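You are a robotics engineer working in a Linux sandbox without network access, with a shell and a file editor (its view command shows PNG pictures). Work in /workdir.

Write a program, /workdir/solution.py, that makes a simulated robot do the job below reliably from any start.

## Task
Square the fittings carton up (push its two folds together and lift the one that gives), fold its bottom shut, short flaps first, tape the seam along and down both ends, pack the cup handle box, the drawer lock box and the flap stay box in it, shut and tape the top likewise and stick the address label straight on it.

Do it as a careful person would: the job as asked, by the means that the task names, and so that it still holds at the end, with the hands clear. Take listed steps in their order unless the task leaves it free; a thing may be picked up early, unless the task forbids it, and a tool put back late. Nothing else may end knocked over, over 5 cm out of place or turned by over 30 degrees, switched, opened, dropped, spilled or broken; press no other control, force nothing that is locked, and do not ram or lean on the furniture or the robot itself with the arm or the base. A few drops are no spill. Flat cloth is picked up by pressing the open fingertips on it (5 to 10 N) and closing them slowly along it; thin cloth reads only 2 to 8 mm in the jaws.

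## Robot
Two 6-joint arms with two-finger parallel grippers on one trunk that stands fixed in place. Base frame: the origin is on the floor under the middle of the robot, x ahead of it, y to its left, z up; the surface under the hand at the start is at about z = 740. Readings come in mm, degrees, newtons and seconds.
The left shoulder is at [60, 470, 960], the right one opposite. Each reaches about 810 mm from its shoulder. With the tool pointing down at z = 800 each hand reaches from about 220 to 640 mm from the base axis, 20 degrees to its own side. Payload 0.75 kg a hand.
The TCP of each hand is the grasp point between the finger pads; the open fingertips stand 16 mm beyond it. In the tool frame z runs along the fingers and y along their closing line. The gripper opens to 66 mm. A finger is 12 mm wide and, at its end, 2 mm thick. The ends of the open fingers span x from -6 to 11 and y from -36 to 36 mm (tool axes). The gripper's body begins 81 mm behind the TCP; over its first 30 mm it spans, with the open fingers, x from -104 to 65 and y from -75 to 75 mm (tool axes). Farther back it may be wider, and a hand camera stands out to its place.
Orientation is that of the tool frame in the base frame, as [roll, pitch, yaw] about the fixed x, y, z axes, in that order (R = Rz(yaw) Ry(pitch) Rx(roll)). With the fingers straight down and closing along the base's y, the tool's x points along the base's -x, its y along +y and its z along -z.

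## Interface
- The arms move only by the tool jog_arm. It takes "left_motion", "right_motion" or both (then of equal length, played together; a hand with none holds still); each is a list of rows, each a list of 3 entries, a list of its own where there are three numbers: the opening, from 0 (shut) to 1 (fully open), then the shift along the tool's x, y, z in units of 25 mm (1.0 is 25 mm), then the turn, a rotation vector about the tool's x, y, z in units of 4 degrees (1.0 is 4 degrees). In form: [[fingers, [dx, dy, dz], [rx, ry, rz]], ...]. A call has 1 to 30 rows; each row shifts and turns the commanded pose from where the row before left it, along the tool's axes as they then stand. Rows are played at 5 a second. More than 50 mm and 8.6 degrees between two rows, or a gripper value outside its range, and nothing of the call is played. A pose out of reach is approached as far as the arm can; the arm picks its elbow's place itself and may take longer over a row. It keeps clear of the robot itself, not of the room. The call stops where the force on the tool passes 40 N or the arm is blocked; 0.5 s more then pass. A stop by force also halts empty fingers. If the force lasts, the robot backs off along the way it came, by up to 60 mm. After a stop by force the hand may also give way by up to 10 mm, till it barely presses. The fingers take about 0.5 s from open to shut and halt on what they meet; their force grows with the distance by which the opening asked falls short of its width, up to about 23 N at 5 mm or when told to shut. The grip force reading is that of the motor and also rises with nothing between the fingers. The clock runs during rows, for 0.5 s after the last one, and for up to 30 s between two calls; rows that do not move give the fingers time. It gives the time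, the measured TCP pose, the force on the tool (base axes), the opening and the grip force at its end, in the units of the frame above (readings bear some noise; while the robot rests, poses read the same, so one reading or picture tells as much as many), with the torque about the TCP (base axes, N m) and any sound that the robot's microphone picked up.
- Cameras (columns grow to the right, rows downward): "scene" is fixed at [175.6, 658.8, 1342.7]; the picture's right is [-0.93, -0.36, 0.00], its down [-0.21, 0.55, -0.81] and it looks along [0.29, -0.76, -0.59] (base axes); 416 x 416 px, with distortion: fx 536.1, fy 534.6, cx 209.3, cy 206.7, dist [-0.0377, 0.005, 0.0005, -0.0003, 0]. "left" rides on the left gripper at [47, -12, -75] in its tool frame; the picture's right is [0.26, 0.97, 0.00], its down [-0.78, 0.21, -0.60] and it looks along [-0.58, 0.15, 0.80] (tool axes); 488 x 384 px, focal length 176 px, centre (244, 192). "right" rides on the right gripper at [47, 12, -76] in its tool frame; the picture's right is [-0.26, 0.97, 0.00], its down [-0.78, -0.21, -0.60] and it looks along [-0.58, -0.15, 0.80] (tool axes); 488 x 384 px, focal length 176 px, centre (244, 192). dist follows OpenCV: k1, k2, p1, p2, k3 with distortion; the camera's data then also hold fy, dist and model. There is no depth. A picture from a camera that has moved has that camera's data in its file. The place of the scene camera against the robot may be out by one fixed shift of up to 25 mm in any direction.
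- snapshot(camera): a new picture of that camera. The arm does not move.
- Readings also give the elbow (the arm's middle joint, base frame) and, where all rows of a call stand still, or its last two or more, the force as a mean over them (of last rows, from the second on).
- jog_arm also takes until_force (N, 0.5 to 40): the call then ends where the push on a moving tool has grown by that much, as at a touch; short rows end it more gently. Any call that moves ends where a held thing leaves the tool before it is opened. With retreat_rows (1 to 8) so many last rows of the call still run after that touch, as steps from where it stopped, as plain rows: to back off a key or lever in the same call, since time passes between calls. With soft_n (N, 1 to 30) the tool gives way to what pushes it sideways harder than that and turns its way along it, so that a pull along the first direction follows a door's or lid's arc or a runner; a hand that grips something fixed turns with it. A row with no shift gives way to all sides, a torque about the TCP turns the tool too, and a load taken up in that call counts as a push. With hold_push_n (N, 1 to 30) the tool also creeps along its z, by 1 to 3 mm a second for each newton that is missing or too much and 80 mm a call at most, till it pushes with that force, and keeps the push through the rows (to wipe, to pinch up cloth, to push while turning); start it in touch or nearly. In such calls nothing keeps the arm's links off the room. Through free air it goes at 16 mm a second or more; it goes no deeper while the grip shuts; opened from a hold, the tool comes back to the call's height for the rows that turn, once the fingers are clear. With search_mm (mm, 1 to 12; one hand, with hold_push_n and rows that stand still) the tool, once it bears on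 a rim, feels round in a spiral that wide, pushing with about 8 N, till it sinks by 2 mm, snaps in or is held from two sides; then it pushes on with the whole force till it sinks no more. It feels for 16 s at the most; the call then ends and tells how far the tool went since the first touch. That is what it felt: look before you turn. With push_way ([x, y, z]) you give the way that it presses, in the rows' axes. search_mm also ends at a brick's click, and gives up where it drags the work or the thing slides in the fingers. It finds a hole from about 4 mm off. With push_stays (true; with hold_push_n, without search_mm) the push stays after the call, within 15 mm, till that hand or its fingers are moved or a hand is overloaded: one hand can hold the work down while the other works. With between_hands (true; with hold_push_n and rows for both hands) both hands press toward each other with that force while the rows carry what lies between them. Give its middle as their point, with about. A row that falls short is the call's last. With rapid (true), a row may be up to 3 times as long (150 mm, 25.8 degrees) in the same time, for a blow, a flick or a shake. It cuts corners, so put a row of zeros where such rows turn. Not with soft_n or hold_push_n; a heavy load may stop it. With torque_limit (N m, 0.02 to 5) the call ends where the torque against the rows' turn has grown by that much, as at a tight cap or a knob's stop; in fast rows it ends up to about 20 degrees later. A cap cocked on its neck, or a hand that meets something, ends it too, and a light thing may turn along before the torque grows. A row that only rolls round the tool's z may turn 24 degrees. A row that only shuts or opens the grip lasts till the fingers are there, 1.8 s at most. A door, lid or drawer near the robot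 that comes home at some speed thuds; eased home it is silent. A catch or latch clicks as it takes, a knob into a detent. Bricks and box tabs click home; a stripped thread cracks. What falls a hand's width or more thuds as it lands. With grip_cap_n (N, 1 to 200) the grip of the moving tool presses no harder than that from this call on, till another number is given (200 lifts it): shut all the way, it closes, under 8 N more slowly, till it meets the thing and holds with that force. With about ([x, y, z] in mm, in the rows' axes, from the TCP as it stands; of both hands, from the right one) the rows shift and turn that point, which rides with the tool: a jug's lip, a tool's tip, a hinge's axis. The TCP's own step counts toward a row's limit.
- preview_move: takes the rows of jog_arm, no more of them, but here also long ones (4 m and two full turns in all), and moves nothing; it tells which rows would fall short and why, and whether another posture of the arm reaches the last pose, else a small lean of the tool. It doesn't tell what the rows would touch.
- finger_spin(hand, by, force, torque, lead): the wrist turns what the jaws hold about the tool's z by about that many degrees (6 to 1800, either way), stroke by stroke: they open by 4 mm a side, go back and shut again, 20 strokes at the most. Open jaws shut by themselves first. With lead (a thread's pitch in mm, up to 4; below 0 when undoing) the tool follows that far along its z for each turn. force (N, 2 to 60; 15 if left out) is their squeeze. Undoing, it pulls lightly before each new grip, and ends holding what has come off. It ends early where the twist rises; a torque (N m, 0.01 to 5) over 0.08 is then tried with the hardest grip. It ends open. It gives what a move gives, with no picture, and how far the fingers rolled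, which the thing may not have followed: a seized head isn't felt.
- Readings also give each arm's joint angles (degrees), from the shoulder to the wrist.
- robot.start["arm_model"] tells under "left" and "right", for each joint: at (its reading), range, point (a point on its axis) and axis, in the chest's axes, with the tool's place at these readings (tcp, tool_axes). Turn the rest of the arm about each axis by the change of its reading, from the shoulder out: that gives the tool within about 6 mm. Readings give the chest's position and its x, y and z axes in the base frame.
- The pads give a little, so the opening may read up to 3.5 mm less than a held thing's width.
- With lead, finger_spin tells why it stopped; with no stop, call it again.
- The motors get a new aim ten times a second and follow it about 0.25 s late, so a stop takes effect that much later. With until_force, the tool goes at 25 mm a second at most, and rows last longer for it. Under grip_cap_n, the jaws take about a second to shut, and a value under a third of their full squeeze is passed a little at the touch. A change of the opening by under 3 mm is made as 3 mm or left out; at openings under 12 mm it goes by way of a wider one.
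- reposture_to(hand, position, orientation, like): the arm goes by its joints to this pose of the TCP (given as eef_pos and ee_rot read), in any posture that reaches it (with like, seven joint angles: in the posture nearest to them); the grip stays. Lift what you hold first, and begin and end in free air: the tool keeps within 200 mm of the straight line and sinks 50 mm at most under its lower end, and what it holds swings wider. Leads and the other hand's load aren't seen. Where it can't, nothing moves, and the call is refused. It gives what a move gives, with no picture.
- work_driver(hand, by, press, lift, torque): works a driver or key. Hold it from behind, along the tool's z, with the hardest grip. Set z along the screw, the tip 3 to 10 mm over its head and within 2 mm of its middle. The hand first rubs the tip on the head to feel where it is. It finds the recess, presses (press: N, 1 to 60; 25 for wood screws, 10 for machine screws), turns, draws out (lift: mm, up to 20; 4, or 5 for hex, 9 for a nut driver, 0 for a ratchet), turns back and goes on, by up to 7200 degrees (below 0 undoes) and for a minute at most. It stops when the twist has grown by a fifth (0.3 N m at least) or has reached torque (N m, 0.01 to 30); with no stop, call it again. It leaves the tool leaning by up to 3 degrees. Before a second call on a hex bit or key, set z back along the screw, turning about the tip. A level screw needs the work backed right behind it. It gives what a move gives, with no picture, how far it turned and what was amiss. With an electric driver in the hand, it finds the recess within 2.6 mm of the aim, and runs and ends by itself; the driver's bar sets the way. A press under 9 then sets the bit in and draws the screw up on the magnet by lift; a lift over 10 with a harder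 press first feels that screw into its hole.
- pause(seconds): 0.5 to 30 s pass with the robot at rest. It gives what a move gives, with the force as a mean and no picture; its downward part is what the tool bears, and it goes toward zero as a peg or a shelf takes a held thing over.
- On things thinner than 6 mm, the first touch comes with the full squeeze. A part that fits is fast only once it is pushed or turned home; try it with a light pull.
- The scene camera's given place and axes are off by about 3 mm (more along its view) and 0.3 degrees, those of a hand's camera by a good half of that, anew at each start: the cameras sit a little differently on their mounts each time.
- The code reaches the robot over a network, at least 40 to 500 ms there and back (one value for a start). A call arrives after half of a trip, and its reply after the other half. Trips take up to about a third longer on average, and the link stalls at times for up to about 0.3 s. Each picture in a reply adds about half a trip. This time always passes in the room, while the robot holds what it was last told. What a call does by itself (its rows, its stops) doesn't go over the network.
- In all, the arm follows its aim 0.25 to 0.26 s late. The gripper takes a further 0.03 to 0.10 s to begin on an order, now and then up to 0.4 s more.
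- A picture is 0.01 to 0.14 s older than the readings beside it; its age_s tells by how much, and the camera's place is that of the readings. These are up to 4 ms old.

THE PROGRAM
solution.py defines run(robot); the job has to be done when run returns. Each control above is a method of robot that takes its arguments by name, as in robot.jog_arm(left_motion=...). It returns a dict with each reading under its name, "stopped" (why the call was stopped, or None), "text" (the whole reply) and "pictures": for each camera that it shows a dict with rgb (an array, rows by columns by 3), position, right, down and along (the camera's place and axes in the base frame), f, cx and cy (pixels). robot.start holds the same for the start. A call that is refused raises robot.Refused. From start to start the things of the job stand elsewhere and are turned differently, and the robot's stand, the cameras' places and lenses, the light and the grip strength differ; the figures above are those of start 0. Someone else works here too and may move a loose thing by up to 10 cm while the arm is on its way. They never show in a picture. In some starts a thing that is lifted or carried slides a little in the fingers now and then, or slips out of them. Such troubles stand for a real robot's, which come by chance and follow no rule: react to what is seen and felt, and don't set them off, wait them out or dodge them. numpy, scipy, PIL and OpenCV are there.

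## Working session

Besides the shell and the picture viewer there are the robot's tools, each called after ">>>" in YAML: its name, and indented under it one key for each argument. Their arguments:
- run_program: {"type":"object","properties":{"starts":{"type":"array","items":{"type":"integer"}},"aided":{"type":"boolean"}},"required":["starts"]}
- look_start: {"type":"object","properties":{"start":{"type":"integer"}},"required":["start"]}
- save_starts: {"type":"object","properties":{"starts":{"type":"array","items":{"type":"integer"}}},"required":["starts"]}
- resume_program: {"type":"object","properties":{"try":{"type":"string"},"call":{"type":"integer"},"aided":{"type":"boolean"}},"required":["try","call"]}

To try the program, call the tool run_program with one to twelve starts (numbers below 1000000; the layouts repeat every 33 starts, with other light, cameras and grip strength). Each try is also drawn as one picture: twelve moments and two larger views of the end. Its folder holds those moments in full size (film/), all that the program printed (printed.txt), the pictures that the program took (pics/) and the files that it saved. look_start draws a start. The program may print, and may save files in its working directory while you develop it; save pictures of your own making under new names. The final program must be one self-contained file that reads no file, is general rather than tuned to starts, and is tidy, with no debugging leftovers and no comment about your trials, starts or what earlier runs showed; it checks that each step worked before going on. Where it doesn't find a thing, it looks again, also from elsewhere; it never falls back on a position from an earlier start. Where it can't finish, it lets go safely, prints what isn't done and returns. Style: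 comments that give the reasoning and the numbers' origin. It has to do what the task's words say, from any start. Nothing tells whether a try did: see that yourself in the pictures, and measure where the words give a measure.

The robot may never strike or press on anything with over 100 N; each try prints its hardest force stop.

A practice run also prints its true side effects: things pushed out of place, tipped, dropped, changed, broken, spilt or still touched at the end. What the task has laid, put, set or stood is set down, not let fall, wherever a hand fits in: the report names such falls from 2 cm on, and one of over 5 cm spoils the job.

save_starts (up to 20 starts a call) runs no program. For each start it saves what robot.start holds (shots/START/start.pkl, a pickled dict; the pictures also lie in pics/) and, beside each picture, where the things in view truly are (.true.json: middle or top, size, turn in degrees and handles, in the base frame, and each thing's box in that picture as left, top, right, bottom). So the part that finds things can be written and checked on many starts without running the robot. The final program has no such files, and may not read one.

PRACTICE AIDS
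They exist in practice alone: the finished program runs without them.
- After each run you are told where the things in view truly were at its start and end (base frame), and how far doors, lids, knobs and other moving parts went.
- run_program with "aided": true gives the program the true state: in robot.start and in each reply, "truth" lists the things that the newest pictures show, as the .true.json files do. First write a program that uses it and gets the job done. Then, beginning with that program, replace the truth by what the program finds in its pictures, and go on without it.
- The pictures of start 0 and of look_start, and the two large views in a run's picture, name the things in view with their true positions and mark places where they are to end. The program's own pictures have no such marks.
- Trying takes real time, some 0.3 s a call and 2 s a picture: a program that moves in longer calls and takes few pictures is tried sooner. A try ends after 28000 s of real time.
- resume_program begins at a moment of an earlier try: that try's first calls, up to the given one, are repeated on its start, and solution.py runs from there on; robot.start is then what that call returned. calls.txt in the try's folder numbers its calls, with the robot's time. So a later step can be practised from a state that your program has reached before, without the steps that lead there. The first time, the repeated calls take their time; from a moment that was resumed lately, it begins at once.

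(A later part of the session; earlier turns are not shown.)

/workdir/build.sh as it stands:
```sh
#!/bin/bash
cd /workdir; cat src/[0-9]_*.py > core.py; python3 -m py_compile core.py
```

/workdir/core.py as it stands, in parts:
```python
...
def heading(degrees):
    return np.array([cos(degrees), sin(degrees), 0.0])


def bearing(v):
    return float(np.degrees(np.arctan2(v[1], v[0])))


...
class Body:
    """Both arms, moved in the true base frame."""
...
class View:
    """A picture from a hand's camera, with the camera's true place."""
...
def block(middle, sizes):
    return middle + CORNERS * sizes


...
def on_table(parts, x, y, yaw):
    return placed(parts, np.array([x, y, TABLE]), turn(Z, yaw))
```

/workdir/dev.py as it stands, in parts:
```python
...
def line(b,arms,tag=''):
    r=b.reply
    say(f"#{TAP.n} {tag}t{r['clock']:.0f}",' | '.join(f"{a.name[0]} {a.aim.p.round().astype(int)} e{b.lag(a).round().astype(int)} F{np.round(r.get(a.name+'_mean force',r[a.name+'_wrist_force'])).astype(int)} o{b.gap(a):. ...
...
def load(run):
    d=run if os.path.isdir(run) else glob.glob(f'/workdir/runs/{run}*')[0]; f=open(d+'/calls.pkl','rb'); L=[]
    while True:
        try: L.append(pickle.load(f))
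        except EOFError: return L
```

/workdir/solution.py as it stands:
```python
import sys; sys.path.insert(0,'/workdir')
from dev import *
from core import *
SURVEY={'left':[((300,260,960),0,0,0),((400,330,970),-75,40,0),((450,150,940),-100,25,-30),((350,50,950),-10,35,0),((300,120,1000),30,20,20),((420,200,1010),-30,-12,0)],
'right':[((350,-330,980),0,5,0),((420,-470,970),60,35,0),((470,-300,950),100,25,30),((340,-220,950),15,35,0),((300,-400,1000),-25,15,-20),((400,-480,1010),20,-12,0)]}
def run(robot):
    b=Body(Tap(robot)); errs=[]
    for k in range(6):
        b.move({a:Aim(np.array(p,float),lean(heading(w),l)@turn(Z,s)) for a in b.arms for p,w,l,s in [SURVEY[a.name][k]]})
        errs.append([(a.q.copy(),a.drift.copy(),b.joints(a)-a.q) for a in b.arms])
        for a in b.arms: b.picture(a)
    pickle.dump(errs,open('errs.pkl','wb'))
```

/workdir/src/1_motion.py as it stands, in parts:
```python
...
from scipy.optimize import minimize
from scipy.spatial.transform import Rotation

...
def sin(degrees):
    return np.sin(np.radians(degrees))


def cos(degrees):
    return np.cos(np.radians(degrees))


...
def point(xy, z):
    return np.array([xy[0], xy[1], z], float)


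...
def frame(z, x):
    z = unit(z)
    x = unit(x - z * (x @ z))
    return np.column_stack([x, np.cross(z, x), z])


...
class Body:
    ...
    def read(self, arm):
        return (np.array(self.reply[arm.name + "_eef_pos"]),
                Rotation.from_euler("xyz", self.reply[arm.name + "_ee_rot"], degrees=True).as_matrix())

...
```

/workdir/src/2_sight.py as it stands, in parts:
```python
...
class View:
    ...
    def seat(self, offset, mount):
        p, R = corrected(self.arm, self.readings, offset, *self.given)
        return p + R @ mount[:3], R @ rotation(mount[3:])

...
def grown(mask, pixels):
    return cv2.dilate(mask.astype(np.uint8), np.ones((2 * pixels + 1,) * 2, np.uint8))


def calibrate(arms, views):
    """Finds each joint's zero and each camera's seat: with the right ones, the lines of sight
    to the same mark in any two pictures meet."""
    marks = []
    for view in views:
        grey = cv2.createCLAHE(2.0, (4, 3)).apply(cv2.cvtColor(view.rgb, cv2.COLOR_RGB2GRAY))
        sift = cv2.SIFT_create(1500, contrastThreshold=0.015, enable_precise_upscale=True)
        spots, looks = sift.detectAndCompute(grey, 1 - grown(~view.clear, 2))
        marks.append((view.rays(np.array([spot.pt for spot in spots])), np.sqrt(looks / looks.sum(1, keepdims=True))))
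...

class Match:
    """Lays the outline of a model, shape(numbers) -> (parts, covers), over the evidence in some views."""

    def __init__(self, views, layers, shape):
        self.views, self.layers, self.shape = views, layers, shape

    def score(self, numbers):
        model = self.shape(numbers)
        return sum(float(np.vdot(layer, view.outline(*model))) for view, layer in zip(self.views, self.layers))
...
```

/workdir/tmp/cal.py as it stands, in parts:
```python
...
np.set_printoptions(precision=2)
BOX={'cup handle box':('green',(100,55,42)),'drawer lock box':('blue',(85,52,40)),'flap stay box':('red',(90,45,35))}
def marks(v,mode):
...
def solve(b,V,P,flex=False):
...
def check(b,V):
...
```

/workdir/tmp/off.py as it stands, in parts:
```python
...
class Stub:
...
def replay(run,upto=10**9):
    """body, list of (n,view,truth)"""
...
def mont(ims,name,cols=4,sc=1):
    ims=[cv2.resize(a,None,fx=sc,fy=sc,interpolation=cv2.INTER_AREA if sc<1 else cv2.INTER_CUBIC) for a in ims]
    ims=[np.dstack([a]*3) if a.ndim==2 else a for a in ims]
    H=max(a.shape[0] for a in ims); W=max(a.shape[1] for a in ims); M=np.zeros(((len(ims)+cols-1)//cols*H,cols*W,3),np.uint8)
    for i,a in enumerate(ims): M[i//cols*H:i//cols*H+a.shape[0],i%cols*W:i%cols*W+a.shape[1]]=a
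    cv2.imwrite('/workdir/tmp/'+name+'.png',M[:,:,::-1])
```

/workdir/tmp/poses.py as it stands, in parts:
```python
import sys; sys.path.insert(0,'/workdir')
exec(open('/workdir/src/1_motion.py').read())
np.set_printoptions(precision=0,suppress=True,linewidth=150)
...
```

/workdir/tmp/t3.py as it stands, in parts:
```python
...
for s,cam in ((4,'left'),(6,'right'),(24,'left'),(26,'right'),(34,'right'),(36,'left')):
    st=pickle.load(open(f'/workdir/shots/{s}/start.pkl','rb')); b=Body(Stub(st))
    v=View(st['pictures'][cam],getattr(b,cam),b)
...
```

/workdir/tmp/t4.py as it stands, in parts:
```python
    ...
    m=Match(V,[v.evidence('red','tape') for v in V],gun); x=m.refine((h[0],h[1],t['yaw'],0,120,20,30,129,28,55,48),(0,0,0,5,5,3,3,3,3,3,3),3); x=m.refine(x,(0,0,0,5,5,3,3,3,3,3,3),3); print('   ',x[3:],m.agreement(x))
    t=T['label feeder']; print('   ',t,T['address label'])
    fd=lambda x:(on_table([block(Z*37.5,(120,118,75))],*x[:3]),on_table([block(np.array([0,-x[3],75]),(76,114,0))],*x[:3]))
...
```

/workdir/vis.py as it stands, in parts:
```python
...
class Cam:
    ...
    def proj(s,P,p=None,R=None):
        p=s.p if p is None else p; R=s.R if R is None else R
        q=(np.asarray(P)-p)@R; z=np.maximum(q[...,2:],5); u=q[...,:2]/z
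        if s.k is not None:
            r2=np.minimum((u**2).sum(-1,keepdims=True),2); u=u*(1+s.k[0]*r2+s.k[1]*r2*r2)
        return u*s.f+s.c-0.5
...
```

View /workdir/tmp/m.png

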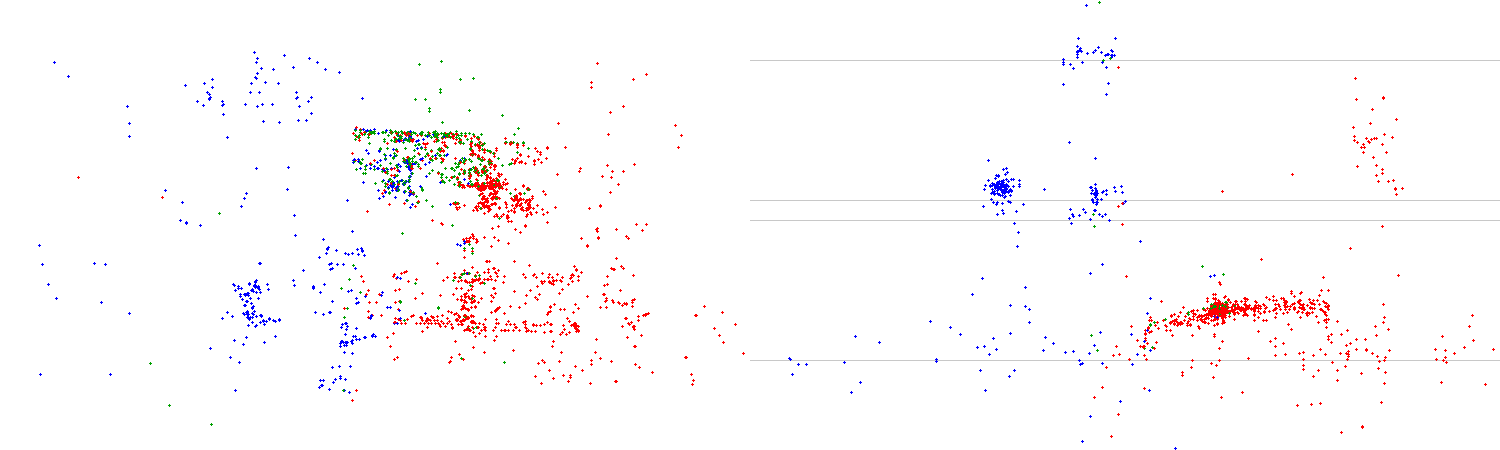

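```bash
cd /workdir; python3 - <<'E'
s=open('src/2_sight.py').read()
a=s.index('def calibrate'); b=s.index('class Match')
s=s[:a]+'''def landmarks(view, tilt):
    """Lines of sight to the marks in a picture, and their looks. The picture is first redrawn for a
    camera that points down, tipped ahead by `tilt`, so that a surface looks alike from everywhere."""
    side, f = 720, 200
    to_ray = view.R.T @ frame(X * sin(tilt) - Z * cos(tilt), -Y) @ [[1, 0, -side / 2], [0, 1, -side / 2], [0, 0, f]]
    rays = np.dstack([*np.meshgrid(range(side), range(side)), np.ones((side, side))]) @ to_ray.T
    source = (rays[..., :2] / np.maximum(rays[..., 2:], 1) * view.f + view.centre).astype(np.float32)
    grey = cv2.createCLAHE(2.0, (4, 3)).apply(cv2.cvtColor(view.rgb, cv2.COLOR_RGB2GRAY))
    grey = cv2.remap(grey, source, None, cv2.INTER_CUBIC, borderMode=cv2.BORDER_REPLICATE)
    hidden = cv2.remap(view.clear.astype(np.uint8), source, None, cv2.INTER_NEAREST) == 0
    sift = cv2.SIFT_create(2500, contrastThreshold=0.012, enable_precise_upscale=True)
    upright = {spot.pt: cv2.KeyPoint(*spot.pt, spot.size, 0, 0, spot.octave) for spot in sift.detect(grey, 1 - grown(hidden, 4))}
    spots, looks = sift.compute(grey, list(upright.values()))
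    rays = np.array([(*spot.pt, 1) for spot in spots]) @ to_ray.T
    return rays / np.linalg.norm(rays, axis=1, keepdims=True), np.sqrt(looks / looks.sum(1, keepdims=True))


def calibrate(arms, views):
    """Finds each joint's zero and each camera's seat: with the right ones, all lines of sight to the
    same mark meet in a point. Gives the number of marks that both cameras have seen."""
    rays, owner, links = [], [], []
    for tilt in (0, 55):   # square on to the table, and to the leaflet
        found = []
        for number, view in enumerate(views):
            sights, looks = landmarks(view, tilt)
            found.append((len(rays), looks))
            rays += list(sights)
            owner += [number] * len(sights)
        for (first, a), (second, b) in combinations(found, 2):
            unlike = np.sqrt(np.maximum(2 - 2 * a @ b.T, 0))
            best, two = unlike.argmin(1), np.partition(unlike, 1, axis=1)
            sure = np.flatnonzero((two[:, 0] < 0.8 * two[:, 1]) & (unlike.argmin(0)[best] == np.arange(len(a))))
            links += zip(first + sure, second + best[sure])
    rays, owner, links = np.array(rays), np.array(owner), np.array(links)
    # What to expect: degrees for the six joints, then mm and degrees for the camera's seat.
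    spread = np.array([[1, 0.3, 0.3, 2.2, 2, 3], [1.3, 1.3, 1.8, 0.18, 0.18, 0.18]])

    def misses(x, sights, mark):
        """By how many pixels each line of sight misses its mark."""
        errors = dict(zip(arms, x.reshape(2, 2, 6) * spread))
        p, R = (np.array(part)[owner[sights]] for part in zip(*(view.seat(*errors[view.arm]) for view in views)))
        way, gather = np.einsum("nij,nj->ni", R, rays[sights]), csr_matrix((np.ones(len(mark)), (mark, np.arange(len(mark)))))
        across, far = np.eye(3) - way[:, :, None] * way[:, None], np.ones(len(mark))
        for _ in range(2):   # the second time, the nearer cameras count for more
            weighted = across / far[:, None, None] ** 2
            A = (gather @ weighted.reshape(-1, 9)).reshape(-1, 3, 3) + 1e-14 * np.eye(3)
            places = np.linalg.solve(A, (gather @ np.einsum("nij,nj->ni", weighted, p))[..., None])[mark, :, 0]
            far = np.maximum(np.sum((places - p) * way, 1), 30)
        return np.cross(way, places - p) * (views[0].f / far[:, None]), far

    def settle(x, sights, mark, scales):
        for scale in scales:   # wrong matches count less and less
            miss, far = misses(x, sights, mark)
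            J = np.column_stack([(misses(x + step, sights, mark)[0] - miss).ravel() / 0.01 for step in 0.01 * np.eye(24)])
            badness = np.bincount(mark, np.sum(miss ** 2, 1) + 1e4 * ((far < 60) | (far > 1500))) / np.bincount(mark)
            weight = np.repeat((1.5 * scale * (1 + badness[mark] / scale ** 2)) ** -2, 3)
            x = x - np.linalg.solve(J.T @ (J * weight[:, None]) + np.eye(24), J.T @ (weight * miss.ravel()) + x)
        return x, badness < 0.6

    # Pairs first. Joined up over many pictures, the good ones also tell how far off each mark is.
    x, good = settle(np.zeros(24), links.ravel(), np.repeat(np.arange(len(links)), 2), (8, 8, 4, 4, 2, 1, 1, 0.5))
    sights = np.unique(links[good])
    groups = connected_components(csr_matrix((np.ones(good.sum()), links[good].T), (len(rays),) * 2))[1]
    mark = np.unique(groups[sights], return_inverse=True)[1]
    x, good = settle(x, sights, mark, (3, 2, 1, 1, 0.6, 0.6, 0.6))
    for arm, (offset, mount) in zip(arms, x.reshape(2, 2, 6) * spread):
        arm.offset, arm.mount = offset, mount
    for view in views:
        view.p, view.R = view.seat(view.arm.offset, view.arm.mount)
    sides = np.bincount(mark, [views[number].arm.side for number in owner[sights]])
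    return int(np.sum(good & (np.abs(sides) < np.bincount(mark))))


'''+s[b:]
open('src/2_sight.py','w').write(s)
s=open('src/1_motion.py').read()
s=s.replace("from scipy.spatial","from scipy.sparse import csr_matrix\nfrom scipy.sparse.csgraph import connected_components\nfrom scipy.spatial")
open('src/1_motion.py','w').write(s)
E
./build.sh; cd tmp; cat > t8.py <<'E'
from cal import *
import sys
for run in sys.argv[1:]:
    b,V=replay(run); t0=time.time(); print(run,calibrate(b.arms,V),'%.1fs'%(time.time()-t0))
    for a in b.arms: print('  ',a.offset,a.mount)
    check(b,V[2:]); pickle.dump((b,V),open(run+'.pkl','wb'))
E
python3 t8.py 058_start27 058_start30 058_start5 058_start15
```

```text
058_start27 408 10.8s
   [-0.96 -0.71  0.41  2.07  1.12  1.26] [ 0.22  0.6   0.73 -0.08  0.01  0.  ]
   [-1.03 -0.42 -0.16  3.22  1.53 -1.09] [-0.4  -1.26  1.46  0.13  0.02  0.02]
   err [-3.6  0.3  0.7] [-3.1  1.   2.2] [-2.8  0.2  2.9] [ 0.4 -3.4  0.4  1. ] [-1.7  0.9  1.7 -0.3]
058_start30 260 11.1s
   [-0.45  0.07  0.22  1.49 -0.58  3.65] [-0.43  0.24 -1.31 -0.02  0.09  0.05]
   [ 0.43  0.25 -0.01 -1.49 -0.13 -0.14] [-0.43 -0.85 -2.35  0.01  0.02  0.02]
   err [ 1.6 -1.1 -1.3] [ 2.1 -0.4 -0.9] [ 1.  -0.8  1.6] [ 4.4 -5.2 -4.3  1.5] [ 1.7 -0.7 -0.9  0. ]
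058_start5 306 11.9s
   [ 0.81  0.08  0.17 -0.04 -1.1  -5.47] [-1.28 -0.91 -4.09 -0.11 -0.09 -0.01]
   [-1.57  0.07 -0.15  1.91  4.04 -2.58] [-0.45  1.19  0.51 -0.    0.06  0.05]
   err [ 0.9 -5.  -0.6] [-2.3 -4.7 -0.9] [-2.  -0.2  3.4] [-11.2  -4.7   3.7  -0.1] [-7.4 -5.4 -0.4 -1.3]
058_start15 247 11.4s
   [-0.31 -0.36 -0.33  2.47 -1.27  2.84] [-0.2   1.69  0.68  0.05  0.04  0.02]
   [-0.09 -0.02 -0.12 -1.67  0.63  3.32] [ 0.06  0.42  3.21  0.05 -0.05 -0.02]
   err [ 4.  -2.9  0.4] [ 5.9 -5.5  1. ] [ 3.4 -5.3  2.9] [ 2.9 -4.7  4.5  0.3] [ 3.5 -6.8  1.9 -0. ]
```

```bash
cd /workdir/tmp; cat > t9.py <<'E'
from cal import *
from scipy.optimize import least_squares
R_={}
runs=('058_start27','058_start30','058_start5','058_start15')
ims=[]
for side in ('left','right'):
    A=np.zeros((384*2,488*2,3),np.uint8)
    for run,col in zip(runs,((255,0,0),(0,255,0),(80,120,255),(255,255,0))):
        b,V=pickle.load(open(run+'.pkl','rb')); W=[v for v in V if v.arm.name==side]
        L=cv2.resize(np.max([v.light for v in W],0),None,fx=2,fy=2,interpolation=cv2.INTER_CUBIC)
        cv2.drawContours(A,cv2.findContours((L<0.62).astype(np.uint8),cv2.RETR_LIST,1)[0],-1,col,1)
        p,R=b.read(W[-1].arm); print(side,run,W[0].arm.mount[:3],'given',R.T@(W[-1].given[0]-p))
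    ims.append(A[250:])
mont(ims,'m',2,0.8)
E
python3 t9.py
```

```text
left 058_start27 [0.22 0.6  0.73] given [ 48.03 -12.75 -76.1 ]
left 058_start30 [-0.43  0.24 -1.31] given [ 46.88 -11.9  -76.46]
left 058_start5 [-1.28 -0.91 -4.09] given [ 46.8  -12.33 -76.57]
left 058_start15 [-0.2   1.69  0.68] given [ 47.51 -12.16 -75.84]
right 058_start27 [-0.4  -1.26  1.46] given [ 48.14  13.22 -75.61]
right 058_start30 [-0.43 -0.85 -2.35] given [ 46.32  12.1  -76.24]
right 058_start5 [-0.45  1.19  0.51] given [ 45.85  11.96 -76.29]
right 058_start15 [0.06 0.42 3.21] given [ 46.89  13.32 -76.24]
```

View /workdir/tmp/m.png

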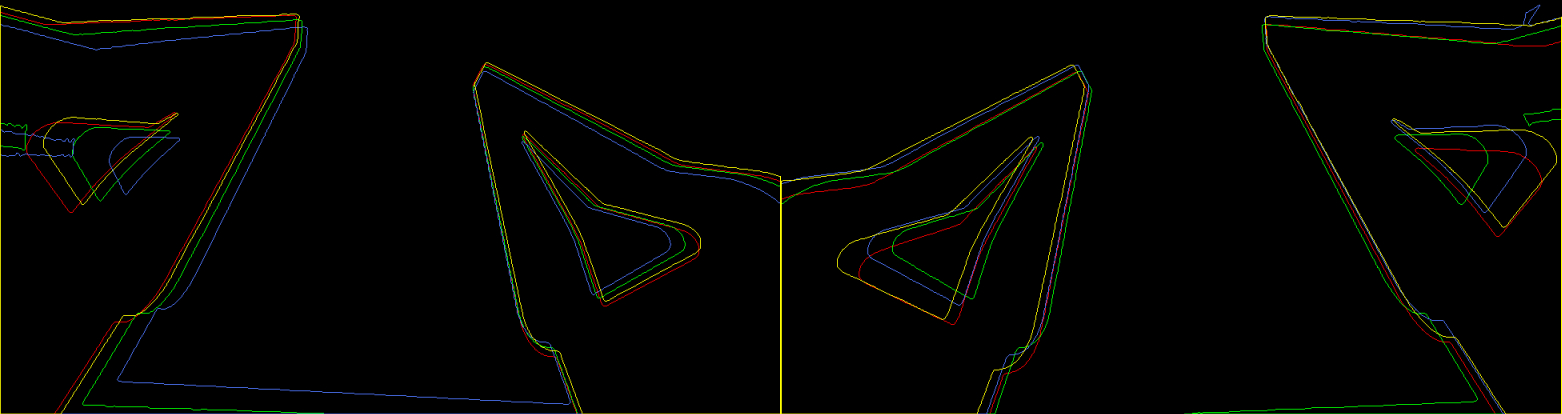

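```bash
cd /workdir
for r in 022 023 034 048 050 054 056; do echo "=== $r"; tail -n +3 runs/${r}_*/solution.py | grep -v '^from\|^import'; done; grep -n "def tip" -A3 lib.py; grep -n "def lean" -A4 lib.py;  grep -n "def frame" -A6 lib.py; grep -n "^SG" lib.py
```

```text
=== 022
def run(robot):
    b=Bot(robot,'020',23)
    def go(*L,**k):
        W=[squeeze(b,380,-277,*a) for a in L]; b.move(left=[w[0] for w in W],right=[w[1] for w in W],**k); b.show()
    for a in ((104,6,33),(112,12,22),(122,17,12),(132,21,6),(137,22,5,8)): go(a,v=8,w=4)
    b.snap('scene')
    for a in ((125,15,14),(112,7,28),(100,1,38),(90,0,40,0),(84,0,40,-10)): go(a,v=8,w=4)
    b.move(left=(b.aim['left'][0]+[0,40,60],None),right=(b.aim['right'][0]+[0,-40,20],None)); b.show()
    b.snap('scene')
    c,th=carton(b); c=c+Z*75
    both=lambda L,**k: b.move(**{h:[clamp_pose(h,*a) for a in L] for h in HANDS},**k)
    both([(c+Z*30,0,25,150)]); both([(c,0,15,135)],v=15); both([(c,0,15,102)],v=5,hold=2); b.show()
    both([(c+Z*90,0,15,102)],v=12); b.show()
    S=np.array([340,-150,867.])
    both([(S+Z*40,a,15,102) for a in range(0,91,15)],v=12,w=4); b.show()
    both([(S,90,15,102)],v=6); b.show()
    both([(S,90,15,145)],v=8); b.show(); b.snap('scene')
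    both([(S+Z*100,60,15,170),(S+Z*200,0,50,170)]); b.snap('scene'); b.show()
=== 023
def run(robot):
    b=Bot(robot,'022',47)
    both=lambda L,**k: b.move(**{h:[clamp_pose(h,*a) for a in L] for h in HANDS},quiet=True,**k)
    S=np.array([342,-148,870.])
    both([(S,0,20,150)])
    for T in (0.5,5,25):
        both([(S,0,15,100)],v=6); b.show(); b.pause(T); both([(S,0,15,135)],v=6,hold=3); say('held',T); b.show()
    b.pause(10); b.show()
    both([(S+Z*60,0,15,150),(S+Z*180,0,15,150)])
    R=frame(-Z,-Y)
    b.move(right=([470,-290,1080],frame(X,Z),0.0),left=([380,-140,1100],lean(-Y,54+36)),hold=3); b.snap('left')
    b.move(right=([470,-290,1080],frame(X,-Y),0.0),hold=3); b.snap('left')
    b.move(right=([470,-290,1080],frame(X,-Y),1.0),hold=3); b.snap('left')
=== 034
def run(robot):
    b=Bot(robot,'033',100)
    c,psi=cstate(b,(355,-115,911,135)); u=hdg(psi); n=hdg(psi-90); say(c,psi); C=np.array([c[0],c[1],920.5])
    b.move(right=(np.array([350,-500,1000.]),lean(X,0),1.0))
    drag_gun(b,(315,-599),10,(400,-620),10); b.snap('right'); say(b.truth['red tape gun'])
    grab_gun2(b,H=np.array([400,-620,769.])); gun2(b,'right')
    b.move(right=[gunat(b,[480,-540,790],hdg(330),-80),gunat(b,[440,-480,800],hdg(30),-90),gunat(b,[450,-400,830],hdg(90),-90),gunat(b,C-u*170-Z*55,u,-90)],w=6); b.trim(); gun2(b,'scene'); b.snap('right'); b.snap('left')
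    say(b.q)
=== 048
def run(robot):
    b=Bot(robot,'045',148)
    c,psi=cstate(b,(349,-117,911,133))
    slide(b,c[:2],psi,(310,-150),90)
    c,psi=cstate(b,(310,-150,911,90)); say(c,psi)
    roll(b,np.r_[c[:2],866],-Z,0*Z,90,0,(310,-150))
    t=b.truth['fittings carton']; say(t); 
    W=np.array([310,-150,817.]) if os.environ.get('DRY') else np.r_[t['centre'][:2],817]
    roll(b,W,X,Z*25+X*20,90,0,(300,-20),lam1=25)
    both(b,CP,[(np.array([300,-20,1000.]),90,0,50,200)]); b.snap('scene'); b.show()
=== 050
def run(robot):
    b=Bot(robot,'049',185)
    b.snap('scene'); c,psi=cstate(b,(301,-20,748,88))
    pack(b,'flap stay box',c,psi,29,36,28,20,747)
    pack(b,'cup handle box',c,psi,0,12,10,0,785)
    b.repost('right',np.array([300,-250,990.]),lean(X,0),1); b.snap('scene'); c,psi=cstate(b,(301,-20,748,88))
    shorts(b,c,psi,839)
    c,psi=cstate(b,(301,-20,748,88))
    yawto(b,c,psi,(355,-115),135,903)
    c,psi=cstate(b,(355,-115,748,135)); say(c,psi)
    longs(b,c,psi,843)
=== 054
def run(robot):
    b=Bot(robot); E=np.array([448,140,815.]); d=X; sg=SGN
    b.move(right=look(b,'right',[450,110,815],[0,-1,0.3],-Z,d=190,tilt=55))
    b.repost('left',*LP(E-d*60+Z*70,d,30,sg=sg)[:2],1)
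    b.move(left=LP(E-d*25+Z*10,d,20,0.4,sg)); b.trim('left'); b.move(left=[LP(E-d*10,d,20,0.4,sg),LP(E+d*14-Z*1,d,20,0.4,sg)],v=8); lab(b); b.snap('left')
    b.move(left=LP(E+d*14-Z*1,d,20,0.0,sg),hold=5,grip_cap_n=200); lab(b); b.snap('left')
    b.move(left=LP(E-d*15+Z*5,d,20,0.0,sg),v=5); lab(b)
    b.move(left=LP(E-d*50+Z*50,d,10,0.0,sg),v=8); lab(b); b.snap('left')
SGN=1
=== 056
def run(robot):
    b=Bot(robot,'054',14); d=hdg(-45); T=np.array([345,-85,747.]); RP=lean(hdg(100),35)
    b.move(right=(tip(T+d*150+Z*60,RP),RP,0.0))
    def A(th,phi,dz=0,g=0.0): return LP(T+d*100-d*100*np.cos(np.radians(th))+Z*(100*np.sin(np.radians(th))+dz),d,phi,g)
    b.move(left=LP([390,100,900],hdg(0),30,0.0)); b.repost('left',*A(60,50,40)[:2],1); b.move(left=A(60,50,30)); b.trim(); lab(b)
    for th,phi in ((60,50),(48,50),(30,50),(15,48),(4,46)):
        b.move(left=A(th,phi),v=6); lab(b)
    b.move(right=[(tip(T+d*85+Z*28,RP),RP),(tip(T+d*85+Z*2,RP),RP,0.0,-Z*6)],v=10); lab(b,'scene')
    b.move(left=A(4,46,0,0.2),hold=3); lab(b,'left')
    b.move(left=LP(T-d*35+Z*12,d,46,0.2),v=4); lab(b,'left')
    b.move(left=LP(T-d*80+Z*80,d,46,0.2)); lab(b,'left')
    b.move(right=[(tip(T-d*10+Z,RP),RP,0.0,-Z*6)],v=10); b.move(right=(tip(T+d*40+Z*60,RP),RP)); lab(b,'right')
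45:def tip(p,R,d=16,x=0,y=0): return np.asarray(p,float)-R@np.array([x,y,d])
46-def shoulder_load(h,q):
47-    p,R,pts,ax=fk(h,q,True); el,w=pts[2],pts[4]; rad=np.cross(ax[1],Z)
48-    return 9.81e-3*sum(m*((c-SH[h])@rad) for m,c in((0.8,SH[h]+(el-SH[h])*0.7),(0.75,(el+w)/2),(1.05,w+R[:,2]*66)))
155:def lean(d,t,flip=False):
156-    d=unit(d); t=np.radians(t); return frame(d*np.sin(t)-Z*np.cos(t),(d*np.cos(t)+Z*np.sin(t))*(1 if flip else -1))
11:def frame(z,x=None,y=None):
12-    z=unit(z)
13-    if x is None: x=np.cross(y,z)
14-    x=np.array(x,float); x=unit(x-z*(x@z))
15-    return np.column_stack([x,np.cross(z,x),z])
16-def rx(a): c,s=np.cos(a),np.sin(a); return np.array([[1,0,0],[0,c,-s],[0,s,c]])
17-def ry(a): c,s=np.cos(a),np.sin(a); return np.array([[c,0,s],[0,1,0],[-s,0,c]])
6:SG={'left':-1,'right':1}
```

```bash
cd /workdir; cut -c1-200 runs/022_*/log.txt | tail -32; python3 - <<'E'
import pickle,numpy as np
L=pickle.load(open('/workdir/tmp/layouts.pkl','rb')); print(type(L)); 
x=L[0] if not isinstance(L,dict) else list(L.values())[0]; print(str(x)[:400])
E
```

```text
#26 t=61.2 l [380. -49. 813.] err [ 4.8  3.7 -0.9] a0.8 F [-1.  2. -0.] o 65.5 | r [ 380. -248.  897.] err [ 2.3 -2.6  1.4] a0.6 F [ 1. -2.  2.] o 65.9
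   truth: carton [ 376. -209.  754.] yaw -92.0 tilt 4; backB=0; backT=0; backW=56.4; frontB=0.1; frontT=0.1; leftB=0; leftT=0; leftW=123.6; rightB=-0; rightT=-0; rightW=123.6
#27 t=62.4 l [380. -54. 826.] err [ 8.1  6.1 -2.4] a1.3 F [-3.  8.  0.] o 65.5 | r [ 380. -233.  891.] err [ 2.5 -4.7  0.8] a0.4 F [-1. -4.  2.] o 65.9
   truth: carton [ 375. -213.  765.] yaw -95.0 tilt 8; backB=0; backT=0; backW=45; frontB=0.1; frontT=0.3; leftB=0; leftT=0; leftW=135; rightB=-0; rightT=-0; rightW=135
#28 t=63.5 l [380. -59. 830.] err [20.1 17.6 -7.8] a2.7 F [-1. 14. -2.] o 65.1 | r [ 380. -219.  886.] err [  8.9 -16.1   0. ] a2.0 F [ -3. -13.   5.] o 65.9
   truth: carton [ 388. -206.  761.] yaw -96.0 tilt 9; backB=0; backT=0; backW=45; frontB=0.1; frontT=2.2; leftB=0; leftT=0; leftW=135; rightB=-0; rightT=-0; rightW=135
#30 t=65.3 l [380. -46. 806.] err [1.3 0.1 1.2] a0.4 F [ 3. -2. -4.] o 65.5 | r [ 380. -235.  893.] err [1.5 0.5 2.2] a0.5 F [ 1. -0. -2.] o 65.9
   truth: carton [ 380. -218.  742.] yaw -90.0 tilt 0; backB=0; backT=0; backW=60.1; frontB=0.1; frontT=1.3; leftB=-0; leftT=-0; leftW=119.9; rightB=-0; rightT=-0; rightW=119.9
#31 t=66.8 l [380. -40. 781.] err [-0.4 -0.2  1.2] a0.2 F [ 1.  0. -2.] o 65.5 | r [ 380. -247.  898.] err [1.6 1.1 1.7] a0.6 F [ 1.  0. -2.] o 65.9
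   truth: carton [ 380. -218.  742.] yaw -90.0 tilt 0; backB=0; backT=0; backW=63; frontB=0.1; frontT=1.3; leftB=-0; leftT=-0; leftW=117; rightB=-0; rightT=-0; rightW=117
#32 t=68.2 l [380. -40. 761.] err [ 0.3 -1.7  7.1] a0.5 F [-1.  1.  1.] o 65.5 | r [ 380. -261.  902.] err [1.1 3.8 3.4] a0.9 F [-1.  0.  1.] o 65.9
   truth: carton [ 380. -218.  742.] yaw -90.0 tilt 0; backB=0; backT=0; backW=68.2; frontB=0.1; frontT=1.2; leftB=-0; leftT=-0; leftW=111.8; rightB=-0; rightT=-0; rightW=111.8
#33 t=69.8 l [380. -39. 756.] err [ 1.2 -0.9  5.3] a0.5 F [-2.  2.  0.] o 65.5 | r [ 380. -287.  905.] err [1.2 5.2 7.2] a1.2 F [3. 2. 6.] o 65.9
   truth: carton [ 381. -219.  742.] yaw -90.0 tilt 0; backB=0; backT=0; backW=77.5; frontB=0.1; frontT=1.2; leftB=-0; leftT=-0; leftW=102.5; rightB=-0; rightT=-0; rightW=102.5
#34 t=71.3 l [380. -31. 751.] err [-0.8 -4.5  6.3] a0.6 F [ 1. -5.  2.] o 65.5 | r [ 380. -312.  910.] err [0.9 4.1 6.5] a1.0 F [ 1. -0.  5.] o 65.9
   truth: carton [ 381. -219.  742.] yaw -90.0 tilt 0; backB=0; backT=0; backW=87.2; frontB=0.1; frontT=1.2; leftB=-0; leftT=-0; leftW=92.8; rightB=-0; rightT=-0; rightW=92.8
#35 t=72.8 l [380.   9. 811.] err [-1.7 -0.5  1.6] a0.3 F [ 3. -4. -2.] o 65.5 | r [ 380. -352.  930.] err [-0.7  1.7  0.5] a0.4 F [ 0. -0. -3.] o 65.9
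   truth: carton [ 380. -219.  742.] yaw -90.0 tilt 0; backB=0; backT=0; backW=97.1; frontT=1.2; leftB=-0; leftT=-0; leftW=82.9; rightB=-0; rightT=-0; rightW=82.9
#37 t=74.5 l [380. -54. 854.] err [-1.  -1.1  2.5] a0.1 F [-3.  3.  1.] o 65.5 | r [ 380. -384.  854.] err [1.2 3.  1.5] a0.9 F [-2.  1.  2.] o 65.9
#38 t=75.8 l [380. -69. 821.] err [ 0.8 -0.6  4.2] a0.2 F [-2.  2.  0.] o 65.5 | r [ 380. -369.  821.] err [1.8 2.6 2.2] a0.7 F [-2. -1.  1.] o 65.9
#39 t=78.2 l [ 380. -102.  821.] err [17.3 12.7  1.6] a1.6 F [-5. 18.  6.] o 65.9 | r [ 380. -336.  821.] err [  8.1 -13.9   0.5] a2.7 F [  2. -15.  -1.] o 65.9
   truth: carton [ 395. -199.  742.] yaw -92.0 tilt 0; backB=0; backT=0; backW=105.8; frontB=0.1; frontT=1.2; leftB=-0; leftT=-0; leftW=74.2; rightB=-0; rightT=-0; rightW=74.2; pe gun [ 404. -566.  76
#40 t=80.5 l [ 380. -102.  911.] err [16.5 13.2 -6.8] a1.8 F [ 2.  7. -3.] o 65.5 | r [ 380. -336.  911.] err [  7.  -12.2   1.1] a2.5 F [  4. -10.  -2.] o 65.9
   truth: carton [ 394. -200.  826.] yaw -92.0 tilt 2; backB=0; backT=0; backW=106.9; frontB=0.1; frontT=1.2; leftB=-0; leftT=-0; leftW=73.1; rightB=-0; rightT=-0; rightW=73.1
#42 t=88.1 l [344. -33. 907.] err [18.1 11.9  0.9] a2.0 F [-2. 12.  0.] o 65.5 | r [ 344. -267.  907.] err [  8.5 -11.2   0.8] a2.0 F [ -2. -11.  -0.] o 65.9
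   truth: carton [ 277. -132.  910.] yaw -92.0 tilt 91; backB=0; backT=0; backW=100.8; frontB=0.1; frontT=1.2; leftB=-0; leftT=-0; leftW=79.3; rightB=-0; rightT=-0; rightW=79.2
#43 t=90.3 l [344. -33. 867.] err [19.5 12.7  1.6] a2.4 F [-2. 13.  4.] o 65.5 | r [ 344. -267.  867.] err [  8.8 -10.9   1. ] a2.5 F [ -2. -12.   0.] o 65.9
   truth: carton [ 278. -132.  870.] yaw -92.0 tilt 91; backB=0; backT=0; backW=100.4; frontB=0.1; frontT=1.2; leftB=-0; leftT=-0; leftW=79.6; rightB=-0; rightT=-0; rightW=79.6
#44 t=92.2 l [344.  10. 867.] err [-1.6 -1.6  1.9] a0.1 F [ 2. -2. -4.] o 65.5 | r [ 344. -310.  867.] err [0.7 3.9 1.4] a0.4 F [-2.  1.  1.] o 65.9
   truth: carton [ 267. -135.  866.] yaw -90.0 tilt 90; backB=0; backT=0; backW=100.4; frontB=0.1; frontT=1.2; leftB=-0; leftT=-0; leftW=79.6; rightB=-0; rightT=-0; rightW=79.6
#46 t=96.1 l [ 340.   30. 1079.] err [-1.3  1.   1.8] a0.4 F [ 0. -1. -2.] o 65.5 | r [ 340. -330. 1079.] err [-0.7 -0.4 -0.1] a0.4 F [ 0.  0. -2.] o 65.9
   truth: carton [ 267. -135.  866.] yaw -90.0 tilt 90; backB=0; backT=0; backW=100.4; frontB=0.1; leftB=-0; leftT=-0; leftW=79.6; rightB=-0; rightT=-0; rightW=79.6
<class 'dict'>
{'fittings carton': {'name': 'fittings carton', 'centre': [453.0, -187.0, 742.0], 'size': [220.0, 101.0, 4.0], 'yaw': -86.0, 'tilt': 0, 'foot_top_z': [740.0, 743.0], 'box': [190, 176, 265, 225]}, 'cup handle box': {'name': 'cup handle box', 'centre': [332.0, 166.0, 761.0], 'size': [100.0, 55.0, 42.0], 'yaw': -127.0, 'tilt': 0, 'foot_top_z': [740.0, 782.0], 'box': [191, 289, 276, 363]}, 'fittings c
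```

```bash
cd /workdir; tail -n +3 runs/020_*/solution.py; cut -c1-175 runs/020_*/log.txt | sed 's/backB.*leftW/leftW/; s/; rightB.*//' | tail -14; cd tmp; cat > t10.py <<'E'
from off import *
ims=[]
for s in range(33):
    T={}
    for f in glob.glob(f'/workdir/shots/{s}/pics/*.true.json'):
        for t in json.load(open(f))['things']: T[t['name']]=t
    A=np.full((170,300,3),255,np.uint8); px=lambda P:np.int32([( (560-p[1])/4.6,(850-p[0])/4.6) for p in P])
    def rect(c,l,w,yaw,col): cv2.fillConvexPoly(A,cv2.convexHull(px(on_table([block(0*Z,(l,w,0))],c[0],c[1],yaw)[0])),col)
    for x in (200,400,600): cv2.line(A,*map(tuple,px([(x,560),(x,-820)]).tolist()),(220,220,220))
    for y in (470,0,-470): cv2.line(A,*map(tuple,px([(70,y),(850,y)]).tolist()),(220,220,220))
    t=T['fittings carton']; c=np.array(t['centre'])+heading(t['yaw'])*75; rect(c,372,252,t['yaw'],(200,170,120)); rect(c-heading(t['yaw'])*180,12,252,t['yaw'],(120,80,30))
    for n,col in (('cup handle box',(0,170,0)),('drawer lock box',(0,60,255)),('flap stay box',(255,0,0)),('label feeder',(40,40,40)),('leaflet',(190,190,220)),('red tape gun',(255,140,0))):
        if n in T: rect(T[n]['centre'],*T[n]['size'][:2],T[n]['yaw'],col)
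    cv2.putText(A,str(s),(3,14),0,.5,(0,0,0)); A[0]=0; A[:,0]=0; ims.append(A)
mont(ims,'m',5)
E
python3 t10.py
```

```text
def run(robot):
    b=Bot(robot)
    park(b,'flap stay box',(340,350),0)
    park(b,'drawer lock box',(450,350),0)
    park(b,'cup handle box',(250,400),90)
    A=square(b,380,-45)
    b.snap('scene')
    overbend(b,380,A)
    b.snap('scene')
    c,th=carton(b); c=c+Z*75
    both=lambda L,**k: b.move(**{h:[clamp_pose(h,*a) for a in L] for h in HANDS},**k)
    both([(c+Z*120,0,30,160)]); both([(c,0,15,135)],v=15); both([(c,0,15,102)],v=5,hold=2); b.show()
    both([(c+Z*90,0,15,102)],v=12); b.show()
    S=np.array([340,-150,867.])
    both([(S+Z*40,a,15,102) for a in range(0,91,15)],v=12,w=4); b.show()
    both([(S,90,15,102)],v=6); b.show()
    both([(S,90,15,145)],v=8); b.show(); b.snap('scene')
    both([(S+Z*100,60,15,170),(S+Z*200,0,50,170)]); b.snap('scene'); b.show()
#33 t=84.7 l [386.  10. 945.] err [-1.1  0.   1.5] a0.5 F [-2.  2.  1.] o 65.5 | r [ 386. -338.  945.] err [-0.7  2.1  1.3] a0.6 F [-1. -0.  1.] o 65.9
#34 t=87.3 l [386. -14. 821.] err [-0.5 -1.4  3.8] a0.2 F [-1.  2.  1.] o 65.5 | r [ 386. -314.  821.] err [3.2 1.4 3.5] a0.9 F [-2. -1.  2.] o 65.9
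#35 t=89.6 l [386. -47. 821.] err [ 0.4 -0.9  2.9] a0.4 F [-2.  2.  2.] o 65.5 | r [ 386. -281.  821.] err [3.4 1.6 3. ] a0.8 F [ 1. -1.  1.] o 65.9
   truth: carton [ 392. -119.  742.] yaw -92.0 tilt 0; leftW=24.4
#36 t=92.0 l [386. -47. 911.] err [-2.  -0.7  1.3] a0.6 F [ 3. -2. -2.] o 65.5 | r [ 386. -281.  911.] err [-0.9  3.   1.3] a0.9 F [ 2. -0. -3.] o 65.9
   truth: carton [ 393. -119.  742.] yaw -92.0 tilt 0; leftW=28.8
#37 t=98.6 l [344. -33. 907.] err [ 0.7 -1.2  3.1] a0.3 F [-2.  2.  2.] o 65.5 | r [ 344. -267.  907.] err [0.9 2.3 3.4] a0.5 F [-2. -0.  1.] o 65.9
   truth: carton [ 393. -119.  742.] yaw -92.0 tilt 0; leftW=28.8
#38 t=100.8 l [344. -33. 867.] err [ 1.1 -1.   3.2] a0.6 F [-3.  2.  2.] o 65.5 | r [ 344. -267.  867.] err [1.9 2.1 2.7] a0.4 F [-2. -1.  2.] o 65.9
   truth: carton [ 393. -118.  744.] yaw -92.0 tilt 1; leftW=19.1
#39 t=102.7 l [344.  10. 867.] err [-0.4 -1.6  2.1] a0.5 F [ 2. -3. -3.] o 65.5 | r [ 344. -310.  867.] err [0.8 2.8 3.2] a0.6 F [-2.  1.  2.] o 65.9
   truth: carton [ 393. -118.  742.] yaw -92.0 tilt 0; leftW=20.6
#41 t=106.6 l [ 340.   30. 1079.] err [-0.5  0.9  2.8] a0.2 F [-0.  0. -2.] o 65.5 | r [ 340. -330. 1079.] err [ 0.  -2.1  1.5] a0.6 F [ 0.  0. -1.] o 65.9
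   truth: carton [ 393. -118.  742.] yaw -92.0 tilt 0; leftW=20.6Traceback (most recent call last):
  File "/workdir/tmp/t10.py", line 11, in <module>
    t=T['fittings carton']; c=np.array(t['centre'])+heading(t['yaw'])*75; rect(c,372,252,t['yaw'],(200,170,120)); rect(c-heading(t['yaw'])*180,12,252,t['yaw'],(120,80,30))
      ~^^^^^^^^^^^^^^^^^^^
KeyError: 'fittings carton'
```

View /workdir/tmp/m.png

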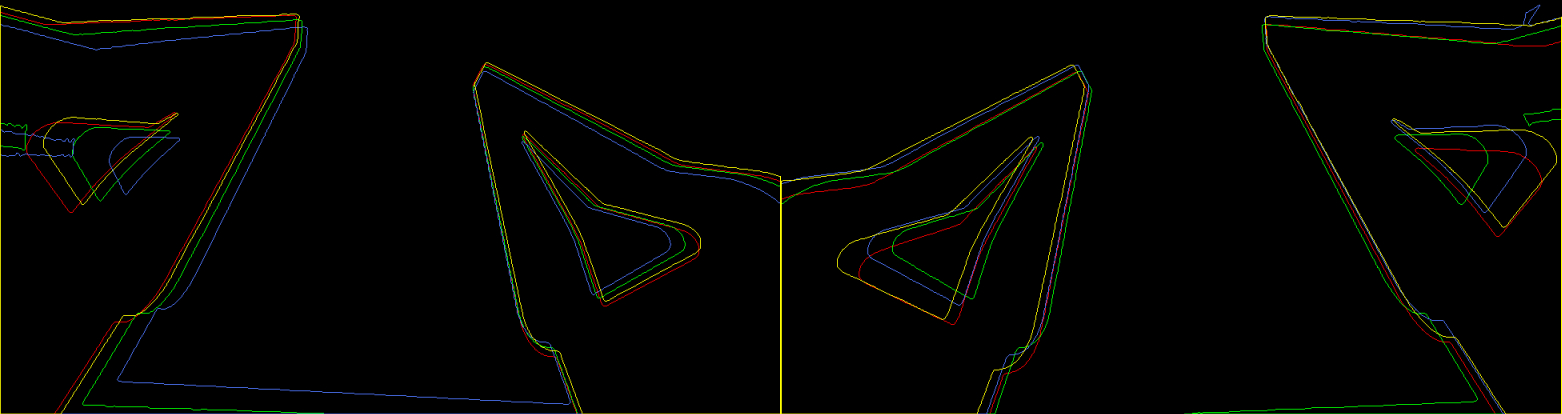

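```bash
cd /workdir/tmp; python3 - <<'E'
s=open('t10.py').read()
s=s.replace("    t=T['fittings carton']; c=np.array(t['centre'])+heading(t['yaw'])*75;","""    if 'fittings carton' not in T:
        l,k=[np.array(T['fittings carton '+w+' wall']['centre']) for w in('left','back')]; yw=bearing(k-l); T['fittings carton']=dict(centre=l+heading(yw)*35,yaw=yw)
    t=T['fittings carton']; c=np.array(t['centre'])+heading(t['yaw'])*75;""")
open('t10.py','w').write(s)
E
python3 t10.py
```

```text
(no output)
```

View /workdir/tmp/m.png

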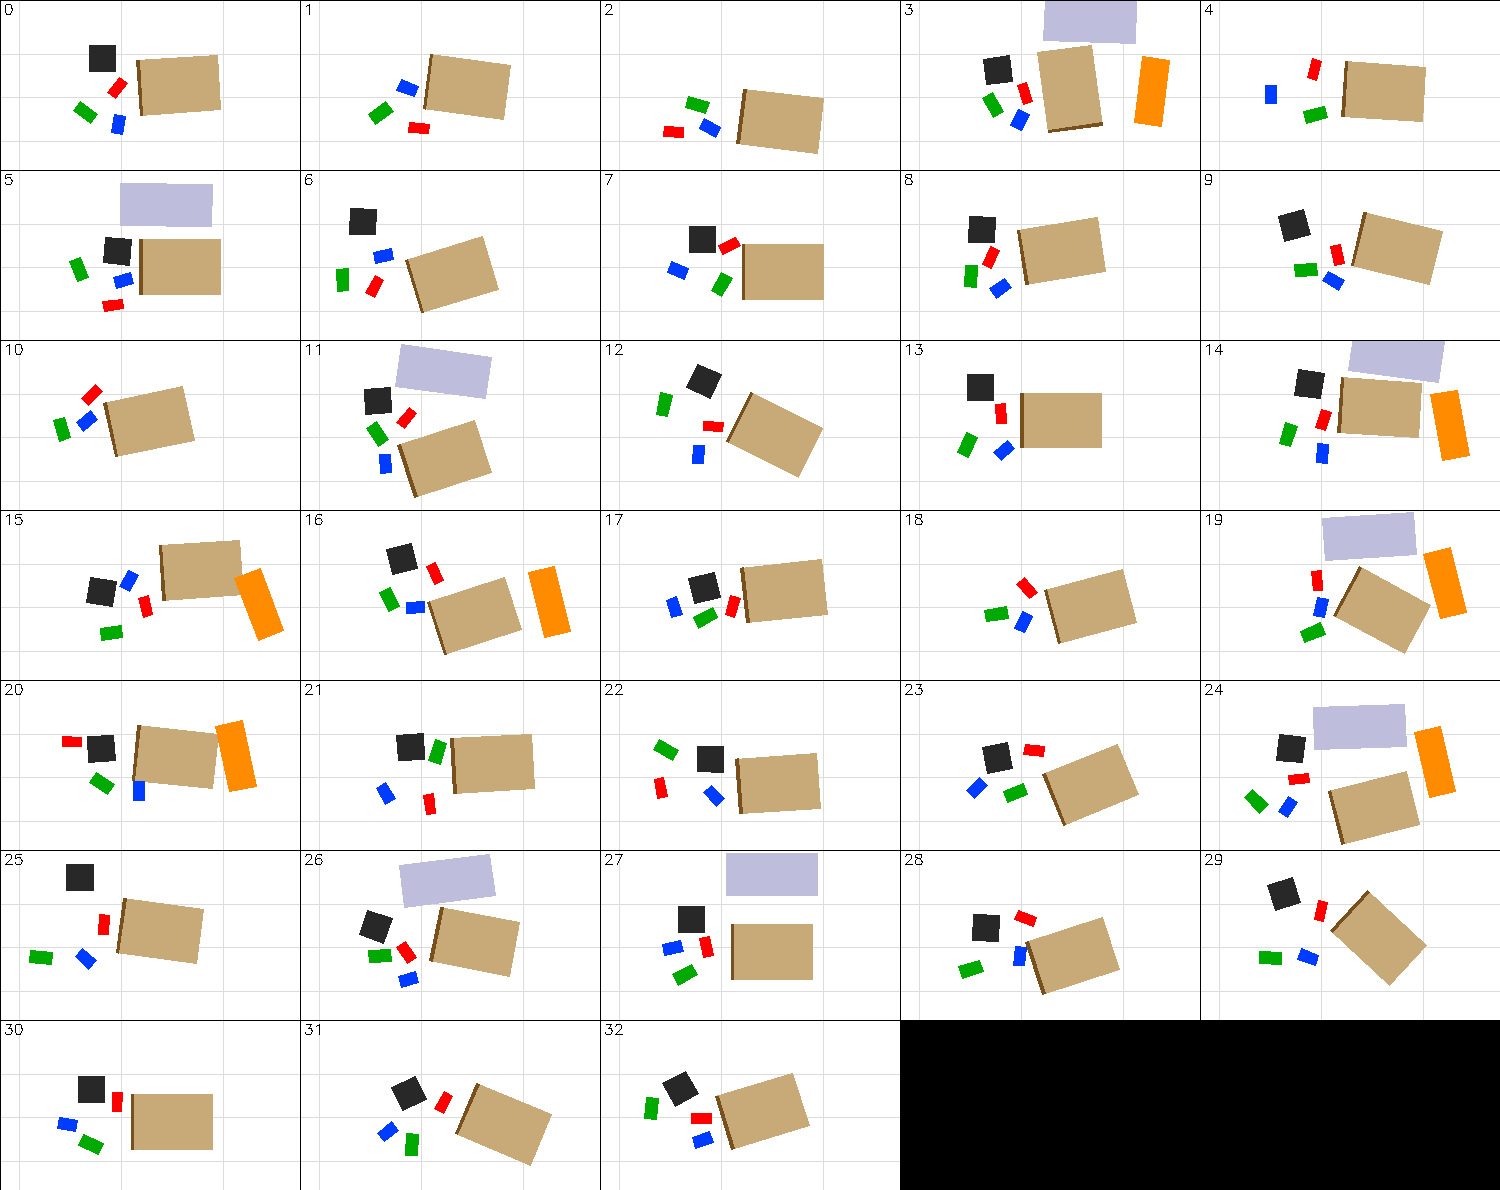

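```bash
cd /workdir/tmp; cat > t11.py <<'E'
from off import *
import vis
ims=[]
g=np.stack(np.meshgrid(np.arange(700,-950,-5.5),np.arange(900,50,-5.5)),-1)[...,::-1]; P=np.dstack([g,np.full(g.shape[:2],740.)])
for s in range(33):
    st=pickle.load(open(f'/workdir/shots/{s}/start.pkl','rb')); A=np.zeros(g.shape[:2]+(3,),np.uint8)
    for cam in ('left','right','scene'):
        c=vis.Cam(st['pictures'][cam]); uv=c.proj(P).astype(np.float32); im=cv2.remap(c.rgb,uv,None,cv2.INTER_LINEAR)
        ok=np.ones(c.rgb.shape[:2],np.uint8) if cam=='scene' else View(st['pictures'][cam],getattr(Body(Stub(st)),cam),Body(Stub(st))).clear.astype(np.uint8)
        ok=(cv2.remap(ok,uv,None,0)>0)&((P-c.p)@c.R[:,2]>20); A[ok]=np.maximum(A[ok],im[ok]) if cam=='scene' else im[ok]
    for x in (200,): cv2.line(A,(0,int((900-x)/5.5)),(300,int((900-x)/5.5)),(255,0,255))
    for y in (450,-750): cv2.line(A,(int((700-y)/5.5),0),(int((700-y)/5.5),200),(255,0,255))
    cv2.putText(A,str(s),(3,14),0,.5,(255,255,0)); ims.append(A)
mont(ims,'m',5)
E
python3 t11.py
```

```text
(no output)
```

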